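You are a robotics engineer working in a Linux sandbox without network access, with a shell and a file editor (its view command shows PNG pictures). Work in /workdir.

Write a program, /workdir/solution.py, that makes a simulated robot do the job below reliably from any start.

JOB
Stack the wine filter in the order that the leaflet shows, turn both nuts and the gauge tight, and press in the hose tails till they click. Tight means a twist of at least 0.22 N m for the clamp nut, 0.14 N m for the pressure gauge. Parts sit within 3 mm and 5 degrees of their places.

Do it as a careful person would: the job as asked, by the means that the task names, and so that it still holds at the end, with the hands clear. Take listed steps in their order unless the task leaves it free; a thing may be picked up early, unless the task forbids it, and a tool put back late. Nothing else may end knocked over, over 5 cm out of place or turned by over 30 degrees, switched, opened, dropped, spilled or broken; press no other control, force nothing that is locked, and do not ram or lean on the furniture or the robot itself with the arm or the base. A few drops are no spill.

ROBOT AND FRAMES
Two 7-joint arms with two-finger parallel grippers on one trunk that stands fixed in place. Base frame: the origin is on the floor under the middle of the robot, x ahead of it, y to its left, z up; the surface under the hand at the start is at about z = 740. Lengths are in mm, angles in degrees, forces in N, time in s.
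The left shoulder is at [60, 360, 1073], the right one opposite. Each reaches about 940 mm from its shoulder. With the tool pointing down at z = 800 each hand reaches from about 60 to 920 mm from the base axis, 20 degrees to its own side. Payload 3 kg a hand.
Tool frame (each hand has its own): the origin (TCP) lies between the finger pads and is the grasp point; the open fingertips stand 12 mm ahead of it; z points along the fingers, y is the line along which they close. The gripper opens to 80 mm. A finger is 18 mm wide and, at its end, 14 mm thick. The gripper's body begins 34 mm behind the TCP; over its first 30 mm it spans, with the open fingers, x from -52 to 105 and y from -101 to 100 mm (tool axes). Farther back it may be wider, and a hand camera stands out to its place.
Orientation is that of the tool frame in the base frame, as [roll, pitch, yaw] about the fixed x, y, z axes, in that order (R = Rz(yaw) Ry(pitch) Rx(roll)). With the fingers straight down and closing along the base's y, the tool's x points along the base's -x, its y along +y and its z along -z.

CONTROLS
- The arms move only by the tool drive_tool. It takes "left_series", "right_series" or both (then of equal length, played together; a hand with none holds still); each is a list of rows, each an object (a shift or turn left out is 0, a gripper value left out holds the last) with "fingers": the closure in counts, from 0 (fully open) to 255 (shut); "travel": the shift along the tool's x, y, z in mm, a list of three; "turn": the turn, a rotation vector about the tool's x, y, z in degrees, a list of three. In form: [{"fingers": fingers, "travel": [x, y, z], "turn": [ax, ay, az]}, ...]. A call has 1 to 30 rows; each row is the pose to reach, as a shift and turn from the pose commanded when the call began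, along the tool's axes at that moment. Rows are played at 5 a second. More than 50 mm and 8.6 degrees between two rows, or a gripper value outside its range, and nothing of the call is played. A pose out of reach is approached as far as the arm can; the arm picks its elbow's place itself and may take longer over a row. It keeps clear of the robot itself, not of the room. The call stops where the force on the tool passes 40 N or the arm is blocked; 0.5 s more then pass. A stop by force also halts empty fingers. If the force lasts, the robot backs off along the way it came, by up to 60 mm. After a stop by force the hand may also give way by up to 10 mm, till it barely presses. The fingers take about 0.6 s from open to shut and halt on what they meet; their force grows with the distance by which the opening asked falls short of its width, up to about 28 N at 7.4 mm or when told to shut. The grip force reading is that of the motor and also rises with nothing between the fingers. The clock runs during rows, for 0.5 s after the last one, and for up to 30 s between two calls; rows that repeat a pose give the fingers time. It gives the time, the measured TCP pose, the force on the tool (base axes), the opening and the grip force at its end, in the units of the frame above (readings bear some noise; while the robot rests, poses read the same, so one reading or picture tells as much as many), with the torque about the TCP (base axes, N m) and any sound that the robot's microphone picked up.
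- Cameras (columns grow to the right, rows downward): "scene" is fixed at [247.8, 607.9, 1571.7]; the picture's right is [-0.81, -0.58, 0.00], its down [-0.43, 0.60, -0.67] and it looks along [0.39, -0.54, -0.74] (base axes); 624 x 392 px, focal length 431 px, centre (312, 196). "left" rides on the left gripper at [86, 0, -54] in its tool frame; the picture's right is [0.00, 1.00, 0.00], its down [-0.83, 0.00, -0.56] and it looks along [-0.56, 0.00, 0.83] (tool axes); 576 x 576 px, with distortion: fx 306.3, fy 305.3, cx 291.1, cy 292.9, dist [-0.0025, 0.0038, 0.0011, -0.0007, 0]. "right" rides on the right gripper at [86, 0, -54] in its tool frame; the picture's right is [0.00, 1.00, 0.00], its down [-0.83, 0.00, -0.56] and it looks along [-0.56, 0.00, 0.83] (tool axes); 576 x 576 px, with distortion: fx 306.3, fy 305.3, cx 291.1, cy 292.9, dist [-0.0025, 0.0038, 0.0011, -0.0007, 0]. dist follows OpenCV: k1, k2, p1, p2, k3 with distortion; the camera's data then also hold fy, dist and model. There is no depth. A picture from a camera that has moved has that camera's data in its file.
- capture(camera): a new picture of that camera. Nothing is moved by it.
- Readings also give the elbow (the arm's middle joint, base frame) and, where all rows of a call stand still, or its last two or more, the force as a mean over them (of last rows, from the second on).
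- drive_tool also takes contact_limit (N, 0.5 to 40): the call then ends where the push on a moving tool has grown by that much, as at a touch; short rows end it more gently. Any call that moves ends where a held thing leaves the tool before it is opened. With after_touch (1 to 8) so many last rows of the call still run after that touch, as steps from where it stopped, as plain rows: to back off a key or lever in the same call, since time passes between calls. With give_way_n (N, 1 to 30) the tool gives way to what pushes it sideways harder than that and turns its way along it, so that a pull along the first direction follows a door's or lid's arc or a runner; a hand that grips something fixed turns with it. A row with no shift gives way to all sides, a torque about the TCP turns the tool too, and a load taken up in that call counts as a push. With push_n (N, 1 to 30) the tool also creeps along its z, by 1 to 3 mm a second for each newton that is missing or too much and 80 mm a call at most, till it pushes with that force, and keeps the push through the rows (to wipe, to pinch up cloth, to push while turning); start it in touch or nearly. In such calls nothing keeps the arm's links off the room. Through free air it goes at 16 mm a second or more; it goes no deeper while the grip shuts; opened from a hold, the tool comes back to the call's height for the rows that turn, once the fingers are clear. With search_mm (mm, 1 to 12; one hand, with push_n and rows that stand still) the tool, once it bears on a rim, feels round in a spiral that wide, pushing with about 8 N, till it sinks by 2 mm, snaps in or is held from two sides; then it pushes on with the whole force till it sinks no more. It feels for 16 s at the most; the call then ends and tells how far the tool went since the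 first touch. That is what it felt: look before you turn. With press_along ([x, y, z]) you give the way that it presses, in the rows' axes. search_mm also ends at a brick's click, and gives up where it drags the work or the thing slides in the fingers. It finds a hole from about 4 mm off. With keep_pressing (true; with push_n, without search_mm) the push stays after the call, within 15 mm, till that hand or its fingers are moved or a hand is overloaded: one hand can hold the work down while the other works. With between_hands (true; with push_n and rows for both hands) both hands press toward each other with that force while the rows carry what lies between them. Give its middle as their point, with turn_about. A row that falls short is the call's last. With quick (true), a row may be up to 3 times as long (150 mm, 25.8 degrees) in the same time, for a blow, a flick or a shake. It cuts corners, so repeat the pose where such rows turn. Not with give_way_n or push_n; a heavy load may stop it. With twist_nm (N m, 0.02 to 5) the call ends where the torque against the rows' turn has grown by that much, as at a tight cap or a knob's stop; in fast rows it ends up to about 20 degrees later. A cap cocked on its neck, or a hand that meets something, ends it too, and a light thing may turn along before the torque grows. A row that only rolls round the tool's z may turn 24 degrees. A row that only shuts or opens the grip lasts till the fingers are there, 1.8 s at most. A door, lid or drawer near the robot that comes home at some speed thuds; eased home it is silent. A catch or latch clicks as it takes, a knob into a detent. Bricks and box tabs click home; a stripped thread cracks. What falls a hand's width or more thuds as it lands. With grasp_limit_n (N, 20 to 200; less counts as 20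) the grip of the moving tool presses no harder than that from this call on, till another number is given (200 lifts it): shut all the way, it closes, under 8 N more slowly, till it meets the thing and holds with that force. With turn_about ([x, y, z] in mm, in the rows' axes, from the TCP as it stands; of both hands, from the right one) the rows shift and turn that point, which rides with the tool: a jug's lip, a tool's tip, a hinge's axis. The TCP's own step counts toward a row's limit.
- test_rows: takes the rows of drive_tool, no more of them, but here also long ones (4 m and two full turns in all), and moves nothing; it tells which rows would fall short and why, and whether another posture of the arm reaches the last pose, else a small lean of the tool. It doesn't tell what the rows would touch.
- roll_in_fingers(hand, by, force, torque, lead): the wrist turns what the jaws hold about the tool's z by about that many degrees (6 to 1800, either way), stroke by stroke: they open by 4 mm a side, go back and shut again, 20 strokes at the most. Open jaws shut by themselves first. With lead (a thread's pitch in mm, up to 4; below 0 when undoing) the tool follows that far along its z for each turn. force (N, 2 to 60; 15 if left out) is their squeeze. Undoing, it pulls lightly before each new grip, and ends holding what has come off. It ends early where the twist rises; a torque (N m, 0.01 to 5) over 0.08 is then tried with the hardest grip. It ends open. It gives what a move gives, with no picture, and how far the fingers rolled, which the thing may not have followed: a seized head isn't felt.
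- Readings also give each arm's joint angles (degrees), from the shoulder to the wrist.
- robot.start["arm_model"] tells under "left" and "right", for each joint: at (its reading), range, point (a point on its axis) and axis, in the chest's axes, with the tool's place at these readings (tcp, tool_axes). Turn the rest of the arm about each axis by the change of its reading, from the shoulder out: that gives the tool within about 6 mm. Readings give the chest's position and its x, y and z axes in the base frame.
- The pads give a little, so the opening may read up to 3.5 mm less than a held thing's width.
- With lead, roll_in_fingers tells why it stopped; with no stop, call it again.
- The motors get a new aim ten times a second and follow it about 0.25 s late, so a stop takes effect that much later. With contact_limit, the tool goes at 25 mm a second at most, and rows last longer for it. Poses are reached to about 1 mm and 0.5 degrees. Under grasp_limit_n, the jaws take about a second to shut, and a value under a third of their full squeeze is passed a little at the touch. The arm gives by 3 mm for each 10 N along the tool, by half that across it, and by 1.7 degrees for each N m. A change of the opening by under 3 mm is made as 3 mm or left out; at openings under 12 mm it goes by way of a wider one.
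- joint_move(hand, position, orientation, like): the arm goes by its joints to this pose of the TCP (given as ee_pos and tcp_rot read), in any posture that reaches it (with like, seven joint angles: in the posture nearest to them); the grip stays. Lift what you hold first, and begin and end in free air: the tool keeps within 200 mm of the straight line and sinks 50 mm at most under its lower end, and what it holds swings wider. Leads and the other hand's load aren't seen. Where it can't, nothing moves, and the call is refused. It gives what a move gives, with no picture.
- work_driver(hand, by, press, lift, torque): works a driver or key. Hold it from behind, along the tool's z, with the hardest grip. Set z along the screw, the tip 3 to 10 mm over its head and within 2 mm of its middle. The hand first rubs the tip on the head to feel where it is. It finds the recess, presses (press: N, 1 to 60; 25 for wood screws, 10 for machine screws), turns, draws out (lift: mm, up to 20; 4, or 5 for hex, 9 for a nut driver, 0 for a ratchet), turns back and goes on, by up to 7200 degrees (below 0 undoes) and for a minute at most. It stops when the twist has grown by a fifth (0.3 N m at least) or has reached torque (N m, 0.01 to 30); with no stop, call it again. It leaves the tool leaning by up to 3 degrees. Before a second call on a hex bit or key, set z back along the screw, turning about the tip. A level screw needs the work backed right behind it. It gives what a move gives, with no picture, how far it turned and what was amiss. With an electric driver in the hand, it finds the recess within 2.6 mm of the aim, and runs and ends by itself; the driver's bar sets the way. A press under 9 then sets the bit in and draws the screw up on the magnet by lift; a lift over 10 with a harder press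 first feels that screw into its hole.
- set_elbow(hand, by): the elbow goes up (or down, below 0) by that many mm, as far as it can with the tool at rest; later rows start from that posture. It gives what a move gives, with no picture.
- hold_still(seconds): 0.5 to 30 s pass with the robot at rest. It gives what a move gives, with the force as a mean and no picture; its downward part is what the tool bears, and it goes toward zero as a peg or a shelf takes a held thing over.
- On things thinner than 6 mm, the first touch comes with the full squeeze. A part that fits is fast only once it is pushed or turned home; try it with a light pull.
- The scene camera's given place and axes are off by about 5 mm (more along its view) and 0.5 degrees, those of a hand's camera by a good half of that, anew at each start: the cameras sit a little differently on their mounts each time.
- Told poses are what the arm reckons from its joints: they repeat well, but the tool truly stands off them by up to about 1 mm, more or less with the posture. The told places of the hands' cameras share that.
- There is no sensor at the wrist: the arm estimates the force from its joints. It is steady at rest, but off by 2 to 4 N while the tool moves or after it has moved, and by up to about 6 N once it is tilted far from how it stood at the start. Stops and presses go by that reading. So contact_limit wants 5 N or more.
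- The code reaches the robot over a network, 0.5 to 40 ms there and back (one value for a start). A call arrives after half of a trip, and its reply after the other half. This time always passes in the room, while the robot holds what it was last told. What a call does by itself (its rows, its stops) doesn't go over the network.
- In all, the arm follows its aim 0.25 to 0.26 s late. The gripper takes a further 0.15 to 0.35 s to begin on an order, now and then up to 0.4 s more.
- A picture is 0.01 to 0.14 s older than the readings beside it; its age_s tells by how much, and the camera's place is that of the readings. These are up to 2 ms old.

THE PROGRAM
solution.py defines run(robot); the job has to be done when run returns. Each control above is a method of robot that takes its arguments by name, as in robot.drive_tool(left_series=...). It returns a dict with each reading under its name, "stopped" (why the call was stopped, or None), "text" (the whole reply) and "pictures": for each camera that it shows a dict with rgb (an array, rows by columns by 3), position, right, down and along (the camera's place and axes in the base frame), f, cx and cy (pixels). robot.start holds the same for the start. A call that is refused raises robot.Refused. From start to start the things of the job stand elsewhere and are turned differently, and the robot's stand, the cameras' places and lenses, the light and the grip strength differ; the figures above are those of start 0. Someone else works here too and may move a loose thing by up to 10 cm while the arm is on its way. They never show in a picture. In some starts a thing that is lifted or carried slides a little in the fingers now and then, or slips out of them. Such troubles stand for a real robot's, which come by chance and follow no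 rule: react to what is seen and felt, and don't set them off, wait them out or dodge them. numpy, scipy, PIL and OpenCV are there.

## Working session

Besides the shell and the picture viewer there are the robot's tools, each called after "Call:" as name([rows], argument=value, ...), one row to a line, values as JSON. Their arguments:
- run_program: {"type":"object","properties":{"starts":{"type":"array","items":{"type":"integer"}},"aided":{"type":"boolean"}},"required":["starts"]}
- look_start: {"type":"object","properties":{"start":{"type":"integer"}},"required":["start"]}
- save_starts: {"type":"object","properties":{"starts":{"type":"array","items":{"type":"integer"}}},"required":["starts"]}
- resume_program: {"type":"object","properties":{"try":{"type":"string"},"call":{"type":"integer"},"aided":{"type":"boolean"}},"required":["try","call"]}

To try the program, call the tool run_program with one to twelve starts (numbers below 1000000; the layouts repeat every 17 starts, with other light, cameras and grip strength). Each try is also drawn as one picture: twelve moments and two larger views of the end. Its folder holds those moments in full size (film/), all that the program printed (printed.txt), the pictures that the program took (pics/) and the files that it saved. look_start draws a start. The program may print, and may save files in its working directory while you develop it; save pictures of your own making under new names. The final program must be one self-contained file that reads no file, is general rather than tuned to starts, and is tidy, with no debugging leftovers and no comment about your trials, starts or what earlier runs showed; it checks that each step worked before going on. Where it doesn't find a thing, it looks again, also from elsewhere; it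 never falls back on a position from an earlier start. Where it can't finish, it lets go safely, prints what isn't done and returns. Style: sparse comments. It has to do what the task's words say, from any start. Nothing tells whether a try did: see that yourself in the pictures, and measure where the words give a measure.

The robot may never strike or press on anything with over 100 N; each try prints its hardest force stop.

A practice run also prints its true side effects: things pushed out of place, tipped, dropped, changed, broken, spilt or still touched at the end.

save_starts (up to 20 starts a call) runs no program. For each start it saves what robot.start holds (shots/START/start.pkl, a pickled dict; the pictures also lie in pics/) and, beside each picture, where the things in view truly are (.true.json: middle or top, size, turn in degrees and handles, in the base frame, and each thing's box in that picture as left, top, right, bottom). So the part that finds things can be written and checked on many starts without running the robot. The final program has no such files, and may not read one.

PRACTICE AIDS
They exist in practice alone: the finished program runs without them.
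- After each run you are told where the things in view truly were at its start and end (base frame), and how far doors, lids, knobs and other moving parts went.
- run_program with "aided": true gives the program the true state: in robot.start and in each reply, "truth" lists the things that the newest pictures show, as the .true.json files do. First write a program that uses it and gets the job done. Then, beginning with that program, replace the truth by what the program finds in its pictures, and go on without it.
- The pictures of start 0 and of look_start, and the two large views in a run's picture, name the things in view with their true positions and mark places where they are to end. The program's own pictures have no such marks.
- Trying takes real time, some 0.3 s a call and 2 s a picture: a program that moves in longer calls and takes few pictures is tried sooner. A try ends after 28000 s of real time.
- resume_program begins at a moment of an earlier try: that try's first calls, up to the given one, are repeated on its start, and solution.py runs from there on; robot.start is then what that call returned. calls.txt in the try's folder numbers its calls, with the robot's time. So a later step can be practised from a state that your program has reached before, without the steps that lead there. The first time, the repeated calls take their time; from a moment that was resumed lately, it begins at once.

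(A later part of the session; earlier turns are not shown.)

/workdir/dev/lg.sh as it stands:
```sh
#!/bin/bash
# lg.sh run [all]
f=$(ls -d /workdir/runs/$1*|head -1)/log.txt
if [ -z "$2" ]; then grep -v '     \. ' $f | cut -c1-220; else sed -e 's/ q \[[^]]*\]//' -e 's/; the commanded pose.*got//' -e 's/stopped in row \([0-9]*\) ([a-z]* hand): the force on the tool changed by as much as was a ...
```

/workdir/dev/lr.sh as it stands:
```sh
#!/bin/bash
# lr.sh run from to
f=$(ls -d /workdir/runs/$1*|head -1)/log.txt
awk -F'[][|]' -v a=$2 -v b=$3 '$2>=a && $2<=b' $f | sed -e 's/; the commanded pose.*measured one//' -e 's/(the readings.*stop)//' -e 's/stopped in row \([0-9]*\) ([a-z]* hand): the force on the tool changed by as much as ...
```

Call:
run_program(starts=[204,205,206,207,208,209,210,211,212,213])

```text
start 204: the program ran to its end; ended at 1333 s after 862 calls; force stops 0; side effects: none; picture: runs/031_start204/film.png
truly, at the start (base frame, mm): white filter disc middle [601.0, -385.0, 759.0], turned -90.0 degrees; blue filter plate middle [548.0, 311.0, 747.0], turned 15.0 degrees; white filter disc middle [664.0, -350.0, 759.0], turned -90.0 degrees; yellow filter plate middle [762.0, 24.0, 747.0], turned -90.0 degrees; black filter disc middle [601.0, -455.0, 759.0], turned -90.0 degrees; blue filter plate middle [542.0, 131.0, 747.0], turned 38.0 degrees; brown filter disc middle [601.0, -315.0, 759.0], turned -90.0 degrees; yellow filter plate middle [731.0, 376.0, 747.0], turned -104.0 degrees; brown filter disc middle [664.0, -420.0, 759.0], turned -90.0 degrees; head plate middle [796.0, -181.0, 753.0], turned -95.0 degrees; spacer middle [742.0, -420.0, 753.0], turned -162.0 degrees; spacer middle [854.0, -355.0,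 748.0], turned 146.0 degrees; clamp nut middle [616.0, -611.0, 750.0], turned 69.0 degrees; clamp nut middle [508.0, -421.0, 750.0], turned -66.0 degrees; pressure gauge middle [746.0, -517.0, 760.0], turned 180.0 degrees; red hose tail middle [520.0, -287.0, 751.0], turned 16.0 degrees
truly, at the end (base frame, mm): blue filter plate middle [663.0, -50.0, 809.0], turned -90.0 degrees; yellow filter plate middle [663.0, -50.0, 824.0], turned -90.0 degrees; blue filter plate middle [663.0, -50.0, 779.0], turned 90.0 degrees; yellow filter plate middle [663.0, -51.0, 794.0], turned -90.0 degrees; head plate middle [663.0, -50.0, 845.0], turned -90.0 degrees; spacer middle [664.0, -115.0, 854.0], turned -157.0 degrees; spacer middle [664.0, 15.0, 854.0], turned 85.0 degrees; clamp nut middle [663.0, 15.0, 879.0], turned 83.0 degrees; clamp nut middle [663.0, -115.0, 879.0], turned -58.0 degrees; pressure gauge middle [663.0, -50.0, 873.0], turned -45.0 degrees; red hose tail middle [598.0, 2.0, 784.0], turned -126.0 degrees; green hose tail middle [598.0, -102.0, 784.0], turned 36.0 degrees
Setback: test drop of the spacer.
Setback: the spacer isn't where it was.
Setback: the spacer isn't where it was.
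Setback: the spacer isn't where it was.
Setback: the spacer isn't where it was.
Setback: the spacer isn't where it was.
Setback: the spacer isn't where it was.
Setback: the spacer isn't where it was.
Setback: the spacer isn't where it was.
Setback: test drop of the spacer.
Setback: test drop of the gauge.
Setback: the gauge isn't where it was.
Setback: test drop of the red tail.
Setback: test drop of the green tail.
The filter is assembled.

start 205: the program ran to its end; ended at 1216 s after 745 calls; force stops 0; side effects: none; picture: runs/031_start205/film.png
truly, at the start (base frame, mm): white filter disc middle [551.0, -135.0, 759.0], turned -90.0 degrees; blue filter plate middle [405.0, 272.0, 747.0], turned 82.0 degrees; white filter disc middle [614.0, -100.0, 759.0], turned -90.0 degrees; yellow filter plate middle [682.0, 350.0, 747.0], turned -6.0 degrees; black filter disc middle [547.0, -203.0, 759.0], turned -95.0 degrees; blue filter plate middle [693.0, 482.0, 747.0], turned 93.0 degrees; brown filter disc middle [551.0, -69.0, 759.0], turned -89.0 degrees; yellow filter plate middle [493.0, 444.0, 747.0], turned 38.0 degrees; brown filter disc middle [614.0, -170.0, 759.0], turned -90.0 degrees; head plate middle [445.0, 42.0, 753.0], turned -4.0 degrees; spacer middle [716.0, 273.0, 748.0], turned -46.0 degrees; spacer middle [889.0, -91.0, 748.0], turned -2.0 degrees; clamp nut middle [770.0, 127.0, 750.0], turned -85.0 degrees; clamp nut middle [741.0, 25.0, 750.0], turned -103.0 degrees; pressure gauge middle [710.0, 128.0, 759.0], turned -42.0 degrees; red hose tail middle [604.0, -348.0, 751.0], turned -47.0 degrees
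truly, at the end (base frame, mm): blue filter plate middle [613.0, 200.0, 809.0], turned 90.0 degrees; yellow filter plate middle [613.0, 200.0, 794.0], turned -90.0 degrees; blue filter plate middle [613.0, 200.0, 779.0], turned 90.0 degrees; yellow filter plate middle [613.0, 200.0, 824.0], turned 90.0 degrees; head plate middle [613.0, 200.0, 845.0], turned 90.0 degrees; spacer middle [613.0, 265.0, 854.0], turned 43.0 degrees; spacer middle [612.0, 135.0, 854.0], turned 43.0 degrees; clamp nut middle [613.0, 135.0, 879.0], turned -16.0 degrees; clamp nut middle [613.0, 265.0, 879.0], turned -103.0 degrees; pressure gauge middle [613.0, 200.0, 873.0], turned 71.0 degrees; red hose tail middle [548.0, 252.0, 784.0], turned 48.0 degrees; green hose tail middle [548.0, 148.0, 784.0], turned -106.0 degrees
Setback: the head plate has moved.
Setback: the left arm was stopped: stopped in row 7 (left hand): the held thing left the tool; the commanded pose is now the measured one.
Setback: the nut has moved.
Setback: test drop of the nut.
Setback: the nut has moved.
Setback: test drop of the gauge.
Setback: test drop of the red tail.
The filter is assembled.

start 206: the program ran to its end; ended at 1138 s after 734 calls; force stops 0; side effects: none; picture: runs/031_start206/film.png
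truly, at the start (base frame, mm): white filter disc middle [601.0, -185.0, 759.0], turned -90.0 degrees; blue filter plate middle [709.0, 541.0, 747.0], turned 162.0 degrees; white filter disc middle [664.0, -150.0, 759.0], turned -90.0 degrees; yellow filter plate middle [783.0, 137.0, 747.0], turned 64.0 degrees; black filter disc middle [601.0, -255.0, 759.0], turned -90.0 degrees; blue filter plate middle [578.0, 340.0, 747.0], turned -158.0 degrees; brown filter disc middle [601.0, -115.0, 759.0], turned -90.0 degrees; yellow filter plate middle [613.0, 692.0, 747.0], turned 172.0 degrees; brown filter disc middle [664.0, -220.0, 759.0], turned -90.0 degrees; head plate middle [597.0, -18.0, 753.0], turned -161.0 degrees; spacer middle [489.0, -251.0, 748.0], turned -34.0 degrees; spacer middle [640.0, -372.0, 748.0], turned 55.0 degrees; clamp nut middle [743.0, -85.0, 755.0], turned 126.0 degrees; clamp nut middle [887.0, -151.0, 750.0], turned -43.0 degrees; pressure gauge middle [883.0, -78.0, 759.0], turned 101.0 degrees; red hose tail middle [778.0, -18.0, 751.0], turned 79.0 degrees
truly, at the end (base frame, mm): blue filter plate middle [663.0, 150.0, 779.0], turned 90.0 degrees; yellow filter plate middle [663.0, 150.0, 824.0], turned 90.0 degrees; blue filter plate middle [664.0, 150.0, 809.0], turned 90.0 degrees; yellow filter plate middle [664.0, 150.0, 794.0], turned 90.0 degrees; head plate middle [663.0, 150.0, 845.0], turned -90.0 degrees; spacer middle [663.0, 215.0, 854.0], turned 39.0 degrees; spacer middle [663.0, 85.0, 854.0], turned 40.0 degrees; clamp nut middle [663.0, 85.0, 879.0], turned -177.0 degrees; clamp nut middle [663.0, 215.0, 879.0], turned -13.0 degrees; pressure gauge middle [663.0, 150.0, 873.0], turned 163.0 degrees;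 red hose tail middle [203.0, 53.0, 57.0], turned -14.0 degrees; green hose tail middle [668.0, -350.0, 751.0], turned 69.0 degrees
Setback: test drop of the nut.
Setback: the nut isn't where it was.
Setback: test drop of the gauge.
Giving up: the red tail is nowhere to be seen.

Not done: red tail, green tail

start 207: the program ran to its end; ended at 918 s after 737 calls; force stops 0; side effects: none; picture: runs/031_start207/film.png
truly, at the start (base frame, mm): white filter disc middle [551.0, -235.0, 759.0], turned -90.0 degrees; blue filter plate middle [686.0, 463.0, 747.0], turned 1.0 degrees; white filter disc middle [621.0, -193.0, 759.0], turned -94.0 degrees; yellow filter plate middle [436.0, 287.0, 747.0], turned -103.0 degrees; black filter disc middle [551.0, -305.0, 759.0], turned -90.0 degrees; blue filter plate middle [626.0, 292.0, 747.0], turned -27.0 degrees; brown filter disc middle [555.0, -163.0, 759.0], turned -86.0 degrees; yellow filter plate middle [768.0, 616.0, 747.0], turned -148.0 degrees; brown filter disc middle [621.0, -267.0, 759.0], turned -92.0 degrees; head plate middle [554.0, -52.0, 753.0], turned -8.0 degrees; spacer middle [718.0, 4.0, 748.0], turned 41.0 degrees; spacer middle [331.0, -75.0, 748.0], turned -62.0 degrees; clamp nut middle [839.0, -131.0, 750.0], turned 106.0 degrees; clamp nut middle [447.0, -287.0, 750.0], turned 65.0 degrees; pressure gauge middle [684.0, -350.0, 759.0], turned 1.0 degrees; red hose tail middle [850.0, -278.0, 751.0], turned -137.0 degrees
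truly, at the end (base frame, mm): blue filter plate middle [613.0, 99.0, 779.0], turned -90.0 degrees; yellow filter plate middle [613.0, 99.0, 794.0], turned -90.0 degrees; blue filter plate middle [613.0, 99.0, 809.0], turned -90.0 degrees; brown filter disc middle [613.0, 99.0, 819.0], turned -34.0 degrees; yellow filter plate middle [768.0, 616.0, 747.0], turned -148.0 degrees; brown filter disc middle [621.0, -267.0, 759.0], turned -92.0 degrees; head plate middle [554.0, -52.0, 753.0], turned -8.0 degrees; spacer middle [718.0, 4.0, 748.0], turned 41.0 degrees; spacer middle [331.0, -75.0, 748.0], turned -62.0 degrees; clamp nut middle [839.0, -131.0, 750.0], turned 106.0 degrees; clamp nut middle [447.0, -287.0, 750.0], turned 65.0 degrees; pressure gauge middle [684.0, -350.0, 759.0], turned 1.0 degrees; red hose tail middle [850.0, -278.0, 751.0], turned -137.0 degrees; green hose tail middle [911.0, -95.0, 751.0], turned -4.0 degrees
Setback: test drop of the blue plate.
Setback: the brown disc doesn't go home.
Setback: the brown disc doesn't go home.
Setback: the brown disc doesn't go home.
Setback: the brown disc doesn't go home.
Setback: the brown disc doesn't go home.
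Setback: the brown disc doesn't go home.
Setback: the brown disc doesn't go home.
Setback: the brown disc doesn't go home.
Setback: the brown disc doesn't go home.
Setback: the brown disc doesn't go home.
Setback: the brown disc doesn't go home.
Setback: the brown disc doesn't go home.
Giving up: there were too many setbacks.

Not done: brown disc, yellow plate, brown disc, head plate, spacer, spacer, nut, nut, gauge, red tail, green tail

start 208: the program ran to its end; ended at 510 s after 304 calls; force stops 0; side effects: none; picture: runs/031_start208/film.png
truly, at the start (base frame, mm): white filter disc middle [601.0, -285.0, 759.0], turned -90.0 degrees; blue filter plate middle [672.0, 418.0, 747.0], turned 166.0 degrees; white filter disc middle [666.0, -247.0, 759.0], turned -90.0 degrees; yellow filter plate middle [783.0, 258.0, 747.0], turned 106.0 degrees; black filter disc middle [601.0, -355.0, 759.0], turned -90.0 degrees; blue filter plate middle [488.0, 252.0, 747.0], turned 25.0 degrees; brown filter disc middle [601.0, -215.0, 759.0], turned -90.0 degrees; yellow filter plate middle [827.0, 559.0, 747.0], turned -145.0 degrees; brown filter disc middle [668.0, -313.0, 759.0], turned -86.0 degrees; head plate middle [389.0, -112.0, 753.0], turned 74.0 degrees; spacer middle [423.0, -240.0, 748.0], turned -52.0 degrees; spacer middle [759.0, -56.0, 748.0], turned -55.0 degrees; clamp nut middle [805.0, -426.0, 750.0], turned -90.0 degrees; clamp nut middle [698.0, -122.0, 750.0], turned -167.0 degrees; pressure gauge middle [781.0, 69.0, 759.0], turned 101.0 degrees; red hose tail middle [636.0, -421.0, 751.0], turned -13.0 degrees
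truly, at the end (base frame, mm): blue filter plate middle [663.0, 50.0, 779.0], turned 90.0 degrees; yellow filter plate middle [663.0, 50.0, 794.0], turned 90.0 degrees; black filter disc middle [647.0, -55.0, 754.0], turned -86.0 degrees; blue filter plate middle [488.0, 252.0, 747.0], turned 25.0 degrees; brown filter disc middle [601.0, -215.0, 759.0], turned -90.0 degrees; yellow filter plate middle [827.0, 559.0, 747.0], turned -145.0 degrees; brown filter disc middle [668.0, -313.0, 759.0], turned -86.0 degrees; head plate middle [389.0, -112.0, 753.0], turned 74.0 degrees; spacer middle [423.0, -240.0, 748.0], turned -52.0 degrees; spacer middle [759.0, -56.0, 748.0], turned -55.0 degrees; clamp nut middle [805.0, -426.0, 750.0], turned -90.0 degrees; clamp nut middle [698.0, -122.0, 750.0], turned -167.0 degrees; pressure gauge middle [781.0, 69.0, 759.0], turned 101.0 degrees; red hose tail middle [636.0, -421.0, 751.0], turned -13.0 degrees; green hose tail middle [429.0, -391.0, 751.0], turned -69.0 degrees
Setback: test drop of the black disc.
Setback: there is no way to get at the black disc.
Setback: there is no way to get at the black disc.
Setback: there is no way to get at the black disc.
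Setback: there is no way to get at the black disc.
Setback: there is no way to get at the black disc.
Setback: there is no way to get at the black disc.
Setback: there is no way to get at the black disc.
Setback: there is no way to get at the black disc.
Setback: there is no way to get at the black disc.
Setback: there is no way to get at the black disc.
Setback: there is no way to get at the black disc.
Giving up: there were too many setbacks.

Not done: black disc, blue plate, brown disc, yellow plate, brown disc, head plate, spacer, spacer, nut, nut, gauge, red tail, green tail

start 209: the program ran to its end; ended at 1068 s after 690 calls; force stops 0; side effects: none; picture: runs/031_start209/film.png
truly, at the start (base frame, mm): white filter disc middle [600.0, -181.0, 759.0], turned -93.0 degrees; blue filter plate middle [654.0, 489.0, 747.0], turned -19.0 degrees; white filter disc middle [664.0, -150.0, 759.0], turned -90.0 degrees; yellow filter plate middle [806.0, 280.0, 747.0], turned -77.0 degrees; black filter disc middle [594.0, -251.0, 759.0], turned -90.0 degrees; blue filter plate middle [516.0, 356.0, 747.0], turned -15.0 degrees; brown filter disc middle [601.0, -115.0, 759.0], turned -90.0 degrees; yellow filter plate middle [711.0, 698.0, 747.0], turned 35.0 degrees; brown filter disc middle [667.0, -227.0, 759.0], turned -94.0 degrees; head plate middle [788.0, 80.0, 753.0], turned -116.0 degrees; spacer middle [433.0, 25.0, 748.0], turned -19.0 degrees; spacer middle [735.0, -285.0, 753.0], turned 59.0 degrees; clamp nut middle [928.0, -207.0, 750.0], turned 62.0 degrees; clamp nut middle [829.0, -44.0, 750.0], turned 76.0 degrees; pressure gauge middle [840.0, -118.0, 759.0], turned -172.0 degrees; red hose tail middle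 [484.0, -194.0, 751.0], turned -31.0 degrees
truly, at the end (base frame, mm): blue filter plate middle [664.0, 150.0, 779.0], turned -90.0 degrees; yellow filter plate middle [663.0, 150.0, 824.0], turned -90.0 degrees; blue filter plate middle [662.0, 150.0, 809.0], turned 90.0 degrees; yellow filter plate middle [663.0, 150.0, 794.0], turned -90.0 degrees; head plate middle [663.0, 150.0, 845.0], turned -90.0 degrees; spacer middle [663.0, 214.0, 854.0], turned 47.0 degrees; spacer middle [662.0, 84.0, 854.0], turned -11.0 degrees; clamp nut middle [663.0, 85.0, 879.0], turned -172.0 degrees; clamp nut middle [663.0, 215.0, 879.0], turned 60.0 degrees; pressure gauge middle [663.0, 150.0, 873.0], turned -147.0 degrees; green hose tail middle [598.0, 98.0, 784.0], turned 179.0 degrees
Setback: test drop of the spacer.
Setback: test drop of the nut.
Setback: the right arm fell short.
Setback: the nut isn't where it was.
Setback: the nut isn't where it was.
Setback: test drop of the gauge.
The filter is assembled.

start 210: the program ran to its end; ended at 1170 s after 720 calls; force stops 1, the hardest at 40 N; side effects: none; picture: runs/031_start210/film.png
truly, at the start (base frame, mm): white filter disc middle [551.0, -335.0, 759.0], turned -90.0 degrees; blue filter plate middle [502.0, 362.0, 747.0], turned 172.0 degrees; white filter disc middle [614.0, -300.0, 759.0], turned -90.0 degrees; yellow filter plate middle [536.0, 207.0, 747.0], turned -3.0 degrees; black filter disc middle [551.0, -405.0, 759.0], turned -90.0 degrees; blue filter plate middle [697.0, 310.0, 747.0], turned 74.0 degrees; brown filter disc middle [551.0, -265.0, 759.0], turned -90.0 degrees; yellow filter plate middle [571.0, 524.0, 747.0], turned 72.0 degrees;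 brown filter disc middle [618.0, -376.0, 759.0], turned -82.0 degrees; head plate middle [600.0, -159.0, 753.0], turned 8.0 degrees; spacer middle [745.0, -464.0, 748.0], turned 176.0 degrees; spacer middle [495.0, -548.0, 748.0], turned -114.0 degrees; clamp nut middle [445.0, -349.0, 750.0], turned 58.0 degrees; clamp nut middle [832.0, -307.0, 750.0], turned -168.0 degrees; pressure gauge middle [721.0, -291.0, 764.0], turned -80.0 degrees; red hose tail middle [716.0, 37.0, 751.0], turned 3.0 degrees
truly, at the end (base frame, mm): blue filter plate middle [613.0, 0.0, 809.0], turned -89.0 degrees; yellow filter plate middle [613.0, 0.0, 794.0], turned -90.0 degrees; blue filter plate middle [613.0, 0.0, 779.0], turned 90.0 degrees; yellow filter plate middle [613.0, 0.0, 824.0], turned 90.0 degrees; head plate middle [613.0, 0.0, 845.0], turned 90.0 degrees; spacer middle [613.0, 65.0, 854.0], turned -58.0 degrees; spacer middle [613.0, -64.0, 854.0], turned -99.0 degrees; clamp nut middle [613.0, -65.0, 879.0], turned 99.0 degrees; clamp nut middle [613.0, 65.0, 879.0], turned 176.0 degrees; pressure gauge middle [613.0, 0.0, 873.0], turned -28.0 degrees; red hose tail middle [548.0, 52.0, 784.0], turned -147.0 degrees; green hose tail middle [548.0, -52.0, 784.0], turned -180.0 degrees
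Setback: the head plate has moved.
Setback: test drop of the spacer.
Setback: test drop of the nut.
Setback: the nut isn't where it was.
Setback: the nut isn't where it was.
Setback: test drop of the gauge.
Setback: the arms can't reach the red tail.
The filter is assembled.

start 211: the program ran to its end; ended at 1151 s after 726 calls; force stops 0; side effects: none; picture: runs/031_start211/film.png
truly, at the start (base frame, mm): white filter disc middle [551.0, -385.0, 759.0], turned -90.0 degrees; blue filter plate middle [698.0, 234.0, 747.0], turned -32.0 degrees; white filter disc middle [614.0, -350.0, 759.0], turned -90.0 degrees; yellow filter plate middle [657.0, 122.0, 747.0], turned 0.0 degrees; black filter disc middle [547.0, -456.0, 759.0], turned -89.0 degrees; blue filter plate middle [387.0, 56.0, 747.0], turned 75.0 degrees; brown filter disc middle [547.0, -318.0, 759.0], turned -93.0 degrees; yellow filter plate middle [503.0, 364.0, 747.0], turned -18.0 degrees; brown filter disc middle [622.0, -429.0, 759.0], turned -92.0 degrees; head plate middle [718.0, -76.0, 753.0], turned -101.0 degrees; spacer middle [844.0, -349.0, 748.0], turned 124.0 degrees; spacer middle [441.0, -248.0, 748.0], turned 82.0 degrees; clamp nut middle [717.0, -209.0, 750.0], turned -8.0 degrees; clamp nut middle [397.0, -473.0, 750.0], turned -135.0 degrees; pressure gauge middle [591.0, -196.0, 759.0], turned -25.0 degrees; red hose tail middle [655.0, -517.0, 751.0], turned 170.0 degrees
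truly, at the end (base frame, mm): blue filter plate middle [613.0, -50.0, 779.0], turned -90.0 degrees; yellow filter plate middle [614.0, -50.0, 794.0], turned 90.0 degrees; blue filter plate middle [613.0, -50.0, 809.0], turned 90.0 degrees; yellow filter plate middle [614.0, -50.0, 824.0], turned -90.0 degrees; head plate middle [613.0, -50.0, 845.0], turned 90.0 degrees; spacer middle [613.0, -115.0, 854.0], turned 90.0 degrees; spacer middle [613.0, 15.0, 854.0], turned 157.0 degrees; clamp nut middle [613.0, 15.0, 879.0], turned -8.0 degrees; clamp nut middle [613.0, -115.0, 879.0], turned 147.0 degrees; pressure gauge middle [613.0, -50.0, 873.0], turned -19.0 degrees; red hose tail middle [548.0, 2.0, 784.0], turned 111.0 degrees; green hose tail middle [548.0, -102.0, 784.0], turned 130.0 degrees
Setback: the left arm was stopped: stopped in row 4 (left hand): the held thing left the tool; the commanded pose is now the measured one.
Setback: test drop of the head plate.
Setback: test drop of the nut.
Setback: the nut isn't where it was.
Setback: the nut has moved.
Setback: test drop of the gauge.
The filter is assembled.

start 212: the program ran to its end; ended at 998 s after 575 calls; force stops 0; side effects: none; picture: runs/031_start212/film.png
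truly, at the start (base frame, mm): white filter disc middle [551.0, -185.0, 759.0], turned -90.0 degrees; blue filter plate middle [756.0, 532.0, 747.0], turned 0.0 degrees; white filter disc middle [614.0, -150.0, 759.0], turned -90.0 degrees; yellow filter plate middle [663.0, 320.0, 747.0], turned 6.0 degrees; black filter disc middle [551.0, -255.0, 759.0], turned -90.0 degrees; blue filter plate middle [681.0, 426.0, 747.0], turned -8.0 degrees; brown filter disc middle [548.0, -112.0, 759.0], turned -92.0 degrees; yellow filter plate middle [604.0, 692.0, 747.0], turned 168.0 degrees; brown filter disc middle [614.0, -220.0, 759.0], turned -90.0 degrees; head plate middle [431.0, 128.0, 753.0], turned 106.0 degrees; spacer middle [788.0, -55.0, 748.0], turned 175.0 degrees; spacer middle [534.0, -8.0, 748.0], turned -135.0 degrees; clamp nut middle [832.0, -239.0, 750.0], turned 98.0 degrees; clamp nut middle [431.0, 0.0, 750.0], turned -100.0 degrees; pressure gauge middle [728.0, 82.0, 759.0], turned -88.0 degrees; red hose tail middle [640.0, -71.0, 751.0], turned 21.0 degrees
truly, at the end (base frame, mm): blue filter plate middle [613.0, 150.0, 779.0], turned -90.0 degrees; yellow filter plate middle [612.0, 150.0, 794.0], turned -90.0 degrees; blue filter plate middle [613.0, 150.0, 809.0], turned -90.0 degrees; yellow filter plate middle [613.0, 150.0, 824.0], turned 90.0 degrees; brown filter disc middle [613.0, 150.0, 829.0], turned -45.0 degrees; head plate middle [500.0, 131.0, 763.0], turned 106.0 degrees; spacer middle [788.0, -55.0, 748.0], turned 175.0 degrees; spacer middle [534.0, -8.0, 748.0], turned -135.0 degrees; clamp nut middle [431.0, 0.0, 750.0], turned -100.0 degrees; pressure gauge middle [728.0, 82.0, 759.0], turned -88.0 degrees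; red hose tail middle [640.0, -71.0, 751.0], turned 21.0 degrees; green hose tail middle [713.0, -2.0, 751.0], turned 80.0 degrees
Setback: the left arm was stopped: stopped in row 4 (left hand): the held thing left the tool; the commanded pose is now the measured one.
Setback: the yellow plate has moved.
Setback: test drop of the head plate.
Setback: the head plate has moved.
Setback: the head plate has moved.
Giving up: the head plate is nowhere to be seen.

Not done: head plate, spacer, spacer, nut, nut, gauge, red tail, green tail

start 213: the program ran to its end; ended at 1005 s after 689 calls; force stops 0; side effects: none; picture: runs/031_start213/film.png
truly, at the start (base frame, mm): white filter disc middle [595.0, -287.0, 759.0], turned -90.0 degrees; blue filter plate middle [648.0, 382.0, 747.0], turned -5.0 degrees; white filter disc middle [670.0, -252.0, 759.0], turned -96.0 degrees; yellow filter plate middle [684.0, 200.0, 747.0], turned -176.0 degrees; black filter disc middle [601.0, -355.0, 759.0], turned -90.0 degrees; blue filter plate middle [674.0, 282.0, 747.0], turned -3.0 degrees; brown filter disc middle [601.0, -215.0, 759.0], turned -90.0 degrees; yellow filter plate middle [667.0, 579.0, 747.0], turned -143.0 degrees; brown filter disc middle [664.0, -320.0, 759.0], turned -90.0 degrees; head plate middle [547.0, -137.0, 753.0], turned -180.0 degrees; spacer middle [742.0, -69.0, 748.0], turned 126.0 degrees; spacer middle [864.0, -227.0, 748.0], turned -6.0 degrees; clamp nut middle [414.0, -79.0, 750.0], turned 71.0 degrees; clamp nut middle [678.0, -416.0, 750.0], turned 81.0 degrees; pressure gauge middle [749.0, -453.0, 759.0], turned 168.0 degrees; red hose tail middle [940.0, -272.0, 751.0], turned -57.0 degrees
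truly, at the end (base frame, mm): blue filter plate middle [663.0, 50.0, 779.0], turned -90.0 degrees; yellow filter plate middle [663.0, 49.0, 824.0], turned 90.0 degrees; blue filter plate middle [663.0, 50.0, 809.0], turned -90.0 degrees; yellow filter plate middle [664.0, 50.0, 794.0], turned -90.0 degrees; head plate middle [663.0, 49.0, 845.0], turned -90.0 degrees; spacer middle [664.0, 114.0, 854.0], turned 51.0 degrees; spacer middle [663.0, -15.0, 854.0], turned 69.0 degrees; clamp nut middle [663.0, 115.0, 879.0], turned 132.0 degrees; clamp nut middle [663.0, -15.0, 879.0], turned 33.0 degrees; pressure gauge middle [663.0, 49.0, 873.0], turned 176.0 degrees; red hose tail middle [598.0, 102.0, 784.0], turned -112.0 degrees; green hose tail middle [598.0, -2.0, 784.0], turned -123.0 degrees
Setback: the left arm was stopped: stopped in row 6 (left hand): the held thing left the tool; the commanded pose is now the measured one.
Setback: test drop of the nut.
Setback: the nut isn't where it was.
Setback: test drop of the gauge.
Setback: the red tail isn't where it was.
Setback: test drop of the green tail.
The filter is assembled.
```

```bash
cd /workdir; dev/lg.sh 031_start206 | grep "DROPPED\|SETBACK\|PLAN\| tail \[\|checkpoint" | awk -F'[][|]' '$2>=330 || $2<60' | cut -c1-260 | head -60
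```

```text
[51|74]     green tail [ 668.8  -350.06  750.8 ] 90 0.76
[51|74]     red tail [778.51 -17.6  750.8 ] 90 0.76
[51|74] checkpoint 51 0
[52|97] PLAN white disc 11.90 left [ 600.76 -185.07  764.  ]y-90.0l[0. 0.] {'width': 47.0, 'lift': 0.0, 'gap': 9.0, 'skew': 0.0, 'short': 0.0, 'aside': 0.0, 'opening': 65.0} [0. 0. 1.] None [662.39 150.6  785.73]y-37.4l[
[344|499] checkpoint 344 11
[345|500] PLAN spacer 8.27 right [ 640.35 -371.97  755.  ]y45.0l[0. 0.] {'width': 22.0, 'lift': 0.0, 'gap': 9.0, 'skew': 0.0, 'short': 0.0, 'aside': 0.0, 'opening': 40.0} [0. 0. 1.] None [663.43  84.99 861.17]y30.1l[0.02
[371|534] checkpoint 371 12
[372|535] PLAN nut 9.10 left [742.76 -84.96 762.  ]y-60.0l[-8.66 -5.  ] {'width': 33.0, 'lift': 0.0, 'gap': 9.0, 'skew': 0.0, 'short': 0.0, 'aside': 0.0, 'opening': 51.0} [0. 0. 1.] None [662.44 215.19 886.32]y-44.9l[-7.
[386|562] DROPPED nut [743.7 -85.1 909.1]y-59.1l[-10.33   2.04]
[386|562] SETBACK test drop of the nut
[393|570]     green tail [ 668.6  -349.92  750.8 ] 90 0.76
[393|570]     red tail [778.25 -17.03 750.8 ] 90 0.71
[399|584] PLAN nut 20.83 right [ 887.22 -151.55  757.  ]y-165.0l[  7.76 -28.98] {'width': 33.0, 'lift': 0.0, 'gap': 9.0, 'skew': 0.0, 'short': 0.0, 'aside': 0.0, 'opening': 51.0} [0. 0. 1.] None [663.22 214.97 886.61]y-1
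[403|592] PLAN nut 23.66 right [ 887.22 -151.55  757.  ]y15.0l[  5.18 -19.32] {'width': 33.0, 'lift': 0.0, 'gap': 9.0, 'skew': 0.0, 'short': 0.0, 'aside': 0.0, 'opening': 51.0} [0. 0. 1.] None [663.22 214.97 886.61]y45.0
[430|628] checkpoint 430 13
[431|629] PLAN nut 72.94 right [653.51 -44.47 755.55]y75.0l[19.32 -5.18] {'width': 33.0, 'lift': 0.0, 'gap': 9.0, 'skew': 0.0, 'short': 0.0, 'aside': 0.0, 'opening': 51.0} [0. 0. 1.] None [474.72   0.   760.02]y180.0l[ -
[448|684] PLAN nut 18.50 left [487.     0.   756.09]y180.0l[ 0. 30.] {'width': 33.0, 'lift': 0.0, 'gap': 9.0, 'skew': 0.0, 'short': 0.0, 'aside': 0.0, 'opening': 51.0} [0. 0. 1.] None [663.19  84.94 886.7 ]y-97.4l[59.51 
[453|694] PLAN nut 19.35 right [487.     0.   756.09]y180.0l[ 0. 30.] {'width': 33.0, 'lift': 0.0, 'gap': 9.0, 'skew': 0.0, 'short': 0.0, 'aside': 0.0, 'opening': 51.0} [0. 0. 1.] None [663.14  85.1  886.7 ]y135.1l[-42.3
[460|705] SETBACK the nut isn't where it was
[479|744]     red tail [777.67 -16.1  750.8 ] 90 0.78
[479|744]     green tail [ 668.62 -349.95  750.8 ] 90 0.72
[479|744] PLAN nut 2.92 left [452.    -3.88 757.  ]y-90.0l[0. 0.] {'width': 33.0, 'lift': 0.0, 'gap': 9.0, 'skew': 0.0, 'short': 0.0, 'aside': 0.0, 'opening': 51.0} [0. 0. 1.] None [662.54  85.68 886.78]y-22.4l[-0. -0.] 
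[508|782] checkpoint 508 14
[509|783] PLAN gauge 17.36 right [882.93 -77.5  772.  ]y-165.0l[  7.76 -28.98] {'width': 40.0, 'lift': 0.0, 'gap': 9.0, 'skew': 0.0, 'short': 0.0, 'aside': 0.0, 'opening': 58.0} [0. 0. 1.] None [663.  149.8 885.9]y-59.9l
[513|788] PLAN gauge 22.10 right [882.93 -77.5  772.  ]y0.0l[  0. -30.] {'width': 40.0, 'lift': 0.0, 'gap': 9.0, 'skew': 0.0, 'short': 0.0, 'aside': 0.0, 'opening': 58.0} [0. 0. 1.] None [663.  149.8 885.9]y67.6l[ 27.74 
[526|806] DROPPED gauge [816.4  -9.1 954.2]y-0.9l[  2.77 -41.88]
[526|806] SETBACK test drop of the gauge
[532|814]     green tail [ 668.62 -349.95  750.8 ] 90 0.72
[538|823] PLAN gauge 28.55 left [786.06 -33.51 759.85]y-153.8l[ 21.63 -43.97] {'width': 40.0, 'lift': 0.0, 'gap': 9.0, 'skew': 0.0, 'short': 0.0, 'aside': 0.0, 'opening': 58.0} [0. 0. 1.] None [662.66 150.57 885.66]y-67.
[567|870] checkpoint 567 15
[586|898]     green tail [ 668.52 -349.5   750.8 ] 90 0.78
[595|914]     green tail [ 668.52 -349.5   750.8 ] 90 0.78
[613|942]     green tail [ 668.39 -349.42  750.8 ] 90 0.79
[631|971]     green tail [ 667.86 -350.    750.8 ] 90 0.77
[649|1000]     green tail [ 668.07 -349.73  750.8 ] 90 0.72
[668|1029]     green tail [ 668.61 -350.26  750.8 ] 90 0.78
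[679|1048]     green tail [ 668.61 -350.26  750.8 ] 90 0.78
[697|1076]     green tail [ 667.88 -349.63  750.8 ] 90 0.78
[715|1106]     green tail [ 668.36 -350.77  750.8 ] 90 0.74
[733|1134]     green tail [ 668.22 -348.7   750.8 ] 90 0.71
```

View /workdir/runs/031_start206/film.png

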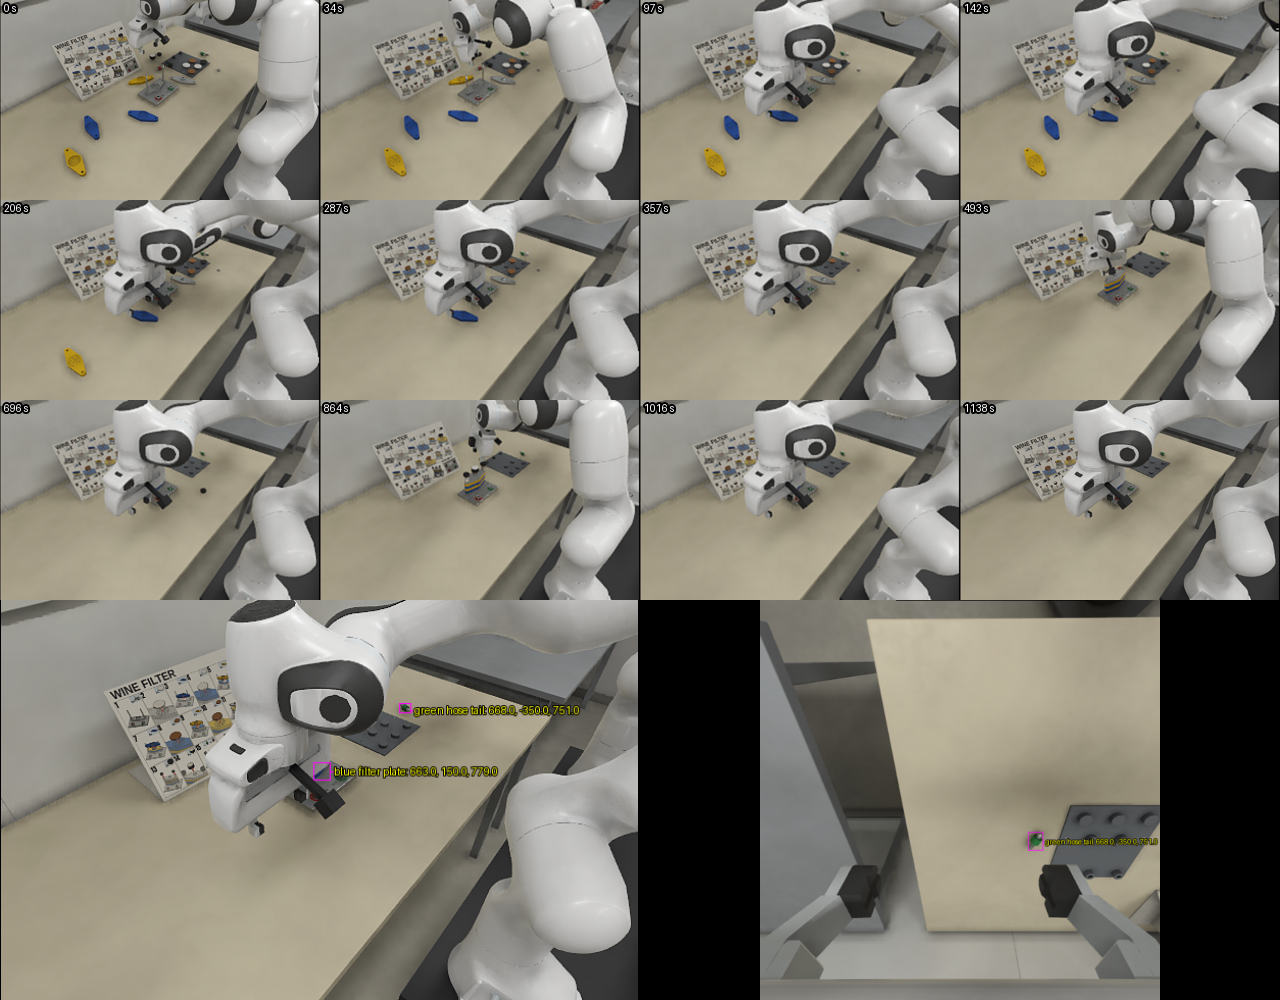

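```bash
cd /workdir; dev/lg.sh 031_start204 | grep "DROPPED\|SETBACK\|PLAN\| spacer \[" | awk -F'[][|]' '$2>=300 && $2<560' | cut -c1-150 | head -50
```

```text
[320|432] PLAN spacer 10.72 right [ 743.54 -420.34  760.  ]y45.0l[0. 0.] {'width': 22.0, 'lift': 0.0, 'gap': 9.0, 'skew': 0.0, 'short': 0.0, 'aside': 
[326|443]   sized spacer [ 742.47 -419.93  753.36] slope 0.38 [0.92 0.92]
[333|453] DROPPED spacer [685.7 -95.6 954. ]y45.1l[-0.74 12.91]
[333|453] SETBACK test drop of the spacer
[339|461]     spacer [ 855.9  -354.82  747.9 ] 0 0.74
[339|461]     spacer [ 931.41 -321.64  751.  ] 90 0.64
[342|466]   placed spacer [0.07 0.26 1.96] [-0.52 -0.09 -0.  ] [0.08 0.08 0.09 0.07] 0.09 through 0.53 [0.36]
[345|470]   placed spacer [-0.15  0.15  2.36] [-0.15 -0.47 -0.  ] [0.06 0.06 0.06 0.04] 0.06 through 0.41 [0.33]
[345|470] PLAN spacer 10.90 right [ 855.9  -354.82  755.  ]y150.0l[-5.   -8.66] {'width': 22.0, 'lift': 0.0, 'gap': 9.0, 'skew': 0.0, 'short': 0.0, 'a
[351|480]   sized spacer [ 854.2  -354.68  746.42] slope 3.05 [0.68 0.46]
[371|503]   placed spacer [ 0.13 -0.55  0.48] [-0.3   0.11  0.  ] [0.64 0.64] 0.64 through 0.34 [0.64]
[372|504] PLAN spacer 38.28 right [ 926.1  -327.96  755.87]y-139.1l[ 32.06 -37.05] {'width': 22.0, 'lift': 0.0, 'gap': 9.0, 'skew': 0.0, 'short': 0.0,
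[379|516] SETBACK the spacer isn't where it was
[380|517] PLAN spacer 69.12 right [ 915.21 -304.9   756.05]y-137.4l[ 30.48 -33.11] {'width': 22.0, 'lift': 0.0, 'gap': 4.0, 'skew': 0.0, 'short': 0.0,
[384|536] PLAN spacer 91.05 right [ 910.8  -308.96  756.09]y42.6l[ 20.32 -22.07] {'width': 22.0, 'lift': 0.0, 'gap': 4.0, 'skew': 0.0, 'short': 6.0, '
[390|556]   sized spacer [ 932.04 -322.94  751.36] slope 86.32 [0.7  0.56]
[402|575] PLAN spacer 28.88 left [440.     7.1  756.09]y-90.0l[-30.   0.] {'width': 22.0, 'lift': 0.0, 'gap': 9.0, 'skew': 0.0, 'short': 0.0, 'aside':
[407|586] SETBACK the spacer isn't where it was
[411|592]   placed spacer [0.22 0.2  1.73] [-0.33  0.53  0.  ] [0.07 0.07 0.07 0.04] 0.07 through 0.60 [0.33]
[414|596]   placed spacer [-0.57  0.2   1.45] [-0.35 -0.11  0.  ] [0.14 0.14 0.2  0.1 ] 0.20 through 0.70 [0.47]
[414|596] PLAN spacer 26.91 right [439.35  -7.51 756.09]y89.2l[30.  -0.4] {'width': 22.0, 'lift': 0.0, 'gap': 9.0, 'skew': 0.0, 'short': 0.0, 'aside':
[420|612] SETBACK the spacer isn't where it was
[424|619]   placed spacer [-0.01 -0.1   9.25] [ 0.52 -0.4  -0.  ] [0.04 0.04 0.06 0.06] 0.06 through 0.74 [0.23]
[427|622]   placed spacer [-0.03  0.29  1.64] [-0.69  0.15  0.  ] [0.09 0.09 0.13 0.06] 0.13 through 0.63 [0.43]
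[427|622] PLAN spacer 28.93 left [440.2    6.8  756.09]y-89.0l[-30.    -0.53] {'width': 22.0, 'lift': 0.0, 'gap': 9.0, 'skew': 0.0, 'short': 0.0, 'asi
[432|633] SETBACK the spacer isn't where it was
[437|643]   placed spacer [-0.07 -0.02 -0.37] [-0.22  0.01 -0.  ] [0.16 0.16 0.15 0.11] 0.16 through 0.42 [0.56]
[440|648]   placed spacer [-0.07  0.13  0.16] [ 0.07 -0.12 -0.  ] [0.04 0.04 0.04 0.04] 0.04 through 0.64 [0.31]
[440|648] PLAN spacer 26.83 right [439.54  -7.55 756.09]y91.1l[29.99  0.56] {'width': 22.0, 'lift': 0.0, 'gap': 9.0, 'skew': 0.0, 'short': 0.0, 'aside
[447|663] SETBACK the spacer isn't where it was
[451|668]   placed spacer [-0.27  0.18  1.81] [-0.6   0.06 -0.  ] [0.11 0.11 0.14 0.09] 0.14 through 0.69 [0.48]
[454|672]   placed spacer [-0.03 -0.05  8.91] [ 0.52 -0.25 -0.  ] [0.05 0.05 0.02 0.06] 0.06 through 0.81 [0.24]
[454|672] PLAN spacer 28.92 left [440.2    7.44 756.09]y-89.1l[-30.    -0.45] {'width': 22.0, 'lift': 0.0, 'gap': 9.0, 'skew': 0.0, 'short': 0.0, 'asi
[459|683] SETBACK the spacer isn't where it was
[463|691]   placed spacer [0.08 0.28 1.7 ] [-0.65  0.19 -0.  ] [0.1  0.1  0.13 0.07] 0.13 through 0.66 [0.44]
[466|694]   placed spacer [-0.57  0.51  0.15] [-0.15  0.27  0.  ] [0.11 0.11 0.24 0.09] 0.24 through 0.69 [0.5]
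[466|694] PLAN spacer 26.81 right [439.34  -6.74 756.09]y91.6l[29.99  0.81] {'width': 22.0, 'lift': 0.0, 'gap': 9.0, 'skew': 0.0, 'short': 0.0, 'aside
[472|710] SETBACK the spacer isn't where it was
[477|721]   placed spacer [-0.06  0.03  0.39] [ 0.09 -0.21 -0.  ] [0.07 0.07 0.03 0.04] 0.07 through 0.56 [0.33]
[480|726]   placed spacer [-0.34  0.08  2.2 ] [-0.68  0.15  0.  ] [0.11 0.11 0.12 0.09] 0.12 through 0.56 [0.48]
[480|726] PLAN spacer 28.92 left [439.54   7.91 756.09]y-89.2l[-30.    -0.44] {'width': 22.0, 'lift': 0.0, 'gap': 9.0, 'skew': 0.0, 'short': 0.0, 'asi
[485|737] SETBACK the spacer isn't where it was
[489|744]   placed spacer [-0.01  0.04 -0.3 ] [-0.11  0.07  0.  ] [0.06 0.06 0.06 0.05] 0.06 through 0.58 [0.35]
[492|746]   placed spacer [-0.01  0.28  1.77] [-0.55  0.04  0.  ] [0.12 0.12 0.12 0.07] 0.12 through 0.71 [0.41]
[492|746] PLAN spacer 26.84 right [439.5   -6.89 756.09]y90.8l[30.    0.41] {'width': 22.0, 'lift': 0.0, 'gap': 9.0, 'skew': 0.0, 'short': 0.0, 'aside
[499|761]   sized spacer [440.15   0.91 750.66] slope 90.35 [0.58 0.53]
[506|770] DROPPED spacer [523.4 -49.  955. ]y90.5l[32.9  -0.34]
[506|770] SETBACK test drop of the spacer
[512|780]     spacer [ 524.87 -165.84  751.  ] 90 0.59
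[515|787]   placed spacer [-0.76  0.12  0.18] [-0.21 -0.13  0.  ] [0.14 0.14 0.25 0.11] 0.25 through 0.38 [0.54]
```

```bash
cd /workdir; dev/lg.sh 031_start210 | grep "SETBACK\|PLAN red" | tail -9 | cut -c1-220; n=$(grep "SETBACK the arms" runs/031_start210/log.txt | sed 's/^\[\([0-9]*\).*/\1/'); dev/lr.sh 031_start210 $((n-8)) $n 400 | grep "test_" | sed 's/.*{/{/' | cut -c1-250
```

```text
[512|758] SETBACK the nut isn't where it was
[573|841] SETBACK test drop of the gauge
[620|909] PLAN red tail 43.26 left [716.69  36.09 754.58]y-174.4l[-0.97  9.95] {'width': 21.6, 'lift': 0.0, 'gap': 9.0, 'skew': 0.0, 'short': 0.0, 'aside': 0.0, 'opening': 39.6} [0. 0. 1.] None [400.71  -0.71 754.58]y135
[624|927] PLAN red tail 53.36 right [710.87  35.52 754.58]y-174.4l[-0.97  9.95] {'width': 21.6, 'lift': 0.0, 'gap': 4.0, 'skew': 0.0, 'short': 0.0, 'aside': 0.0, 'opening': 29.6} [0. 0. 1.] None [396.57   3.43 754.58]y13
[627|947] PLAN red tail 73.46 left [711.34  36.93 754.58]y161.6l[3.16 9.49] {'width': 21.6, 'lift': 0.0, 'gap': 4.0, 'skew': -24.0, 'short': 0.0, 'aside': 0.0, 'opening': 37.9} [0. 0. 1.] None [396.57  -3.43 754.58]y-135
[630|973] PLAN red tail 76.06 right [711.34  36.93 754.58]y161.6l[3.16 9.49] {'width': 21.6, 'lift': 0.0, 'gap': 4.0, 'skew': -24.0, 'short': 0.0, 'aside': 0.0, 'opening': 37.9} [0. 0. 1.] None [396.57  -3.43 754.58]y-13
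[633|997] PLAN red tail 79.73 left [721.99  15.92 755.55]y29.6l[-9.87 17.39] {'width': 21.6, 'lift': 0.0, 'gap': 4.0, 'skew': 24.0, 'short': 0.0, 'aside': -1.0, 'opening': 80.0} [0. 0. 1.] None [400.     4.85 755.55]y-90
[651|1053] SETBACK the arms can't reach the red tail
[658|1065] PLAN red tail 25.48 right [400.    -1.   756.09]y90.0l[30. -0.] {'width': 21.6, 'lift': 0.0, 'gap': 9.0, 'skew': 0.0, 'short': 0.0, 'aside': 0.0, 'opening': 39.6} [0. 0. 1.] None [545.63  57.09 787.32]y112.4l[
{'every row is in reach': ''}
```

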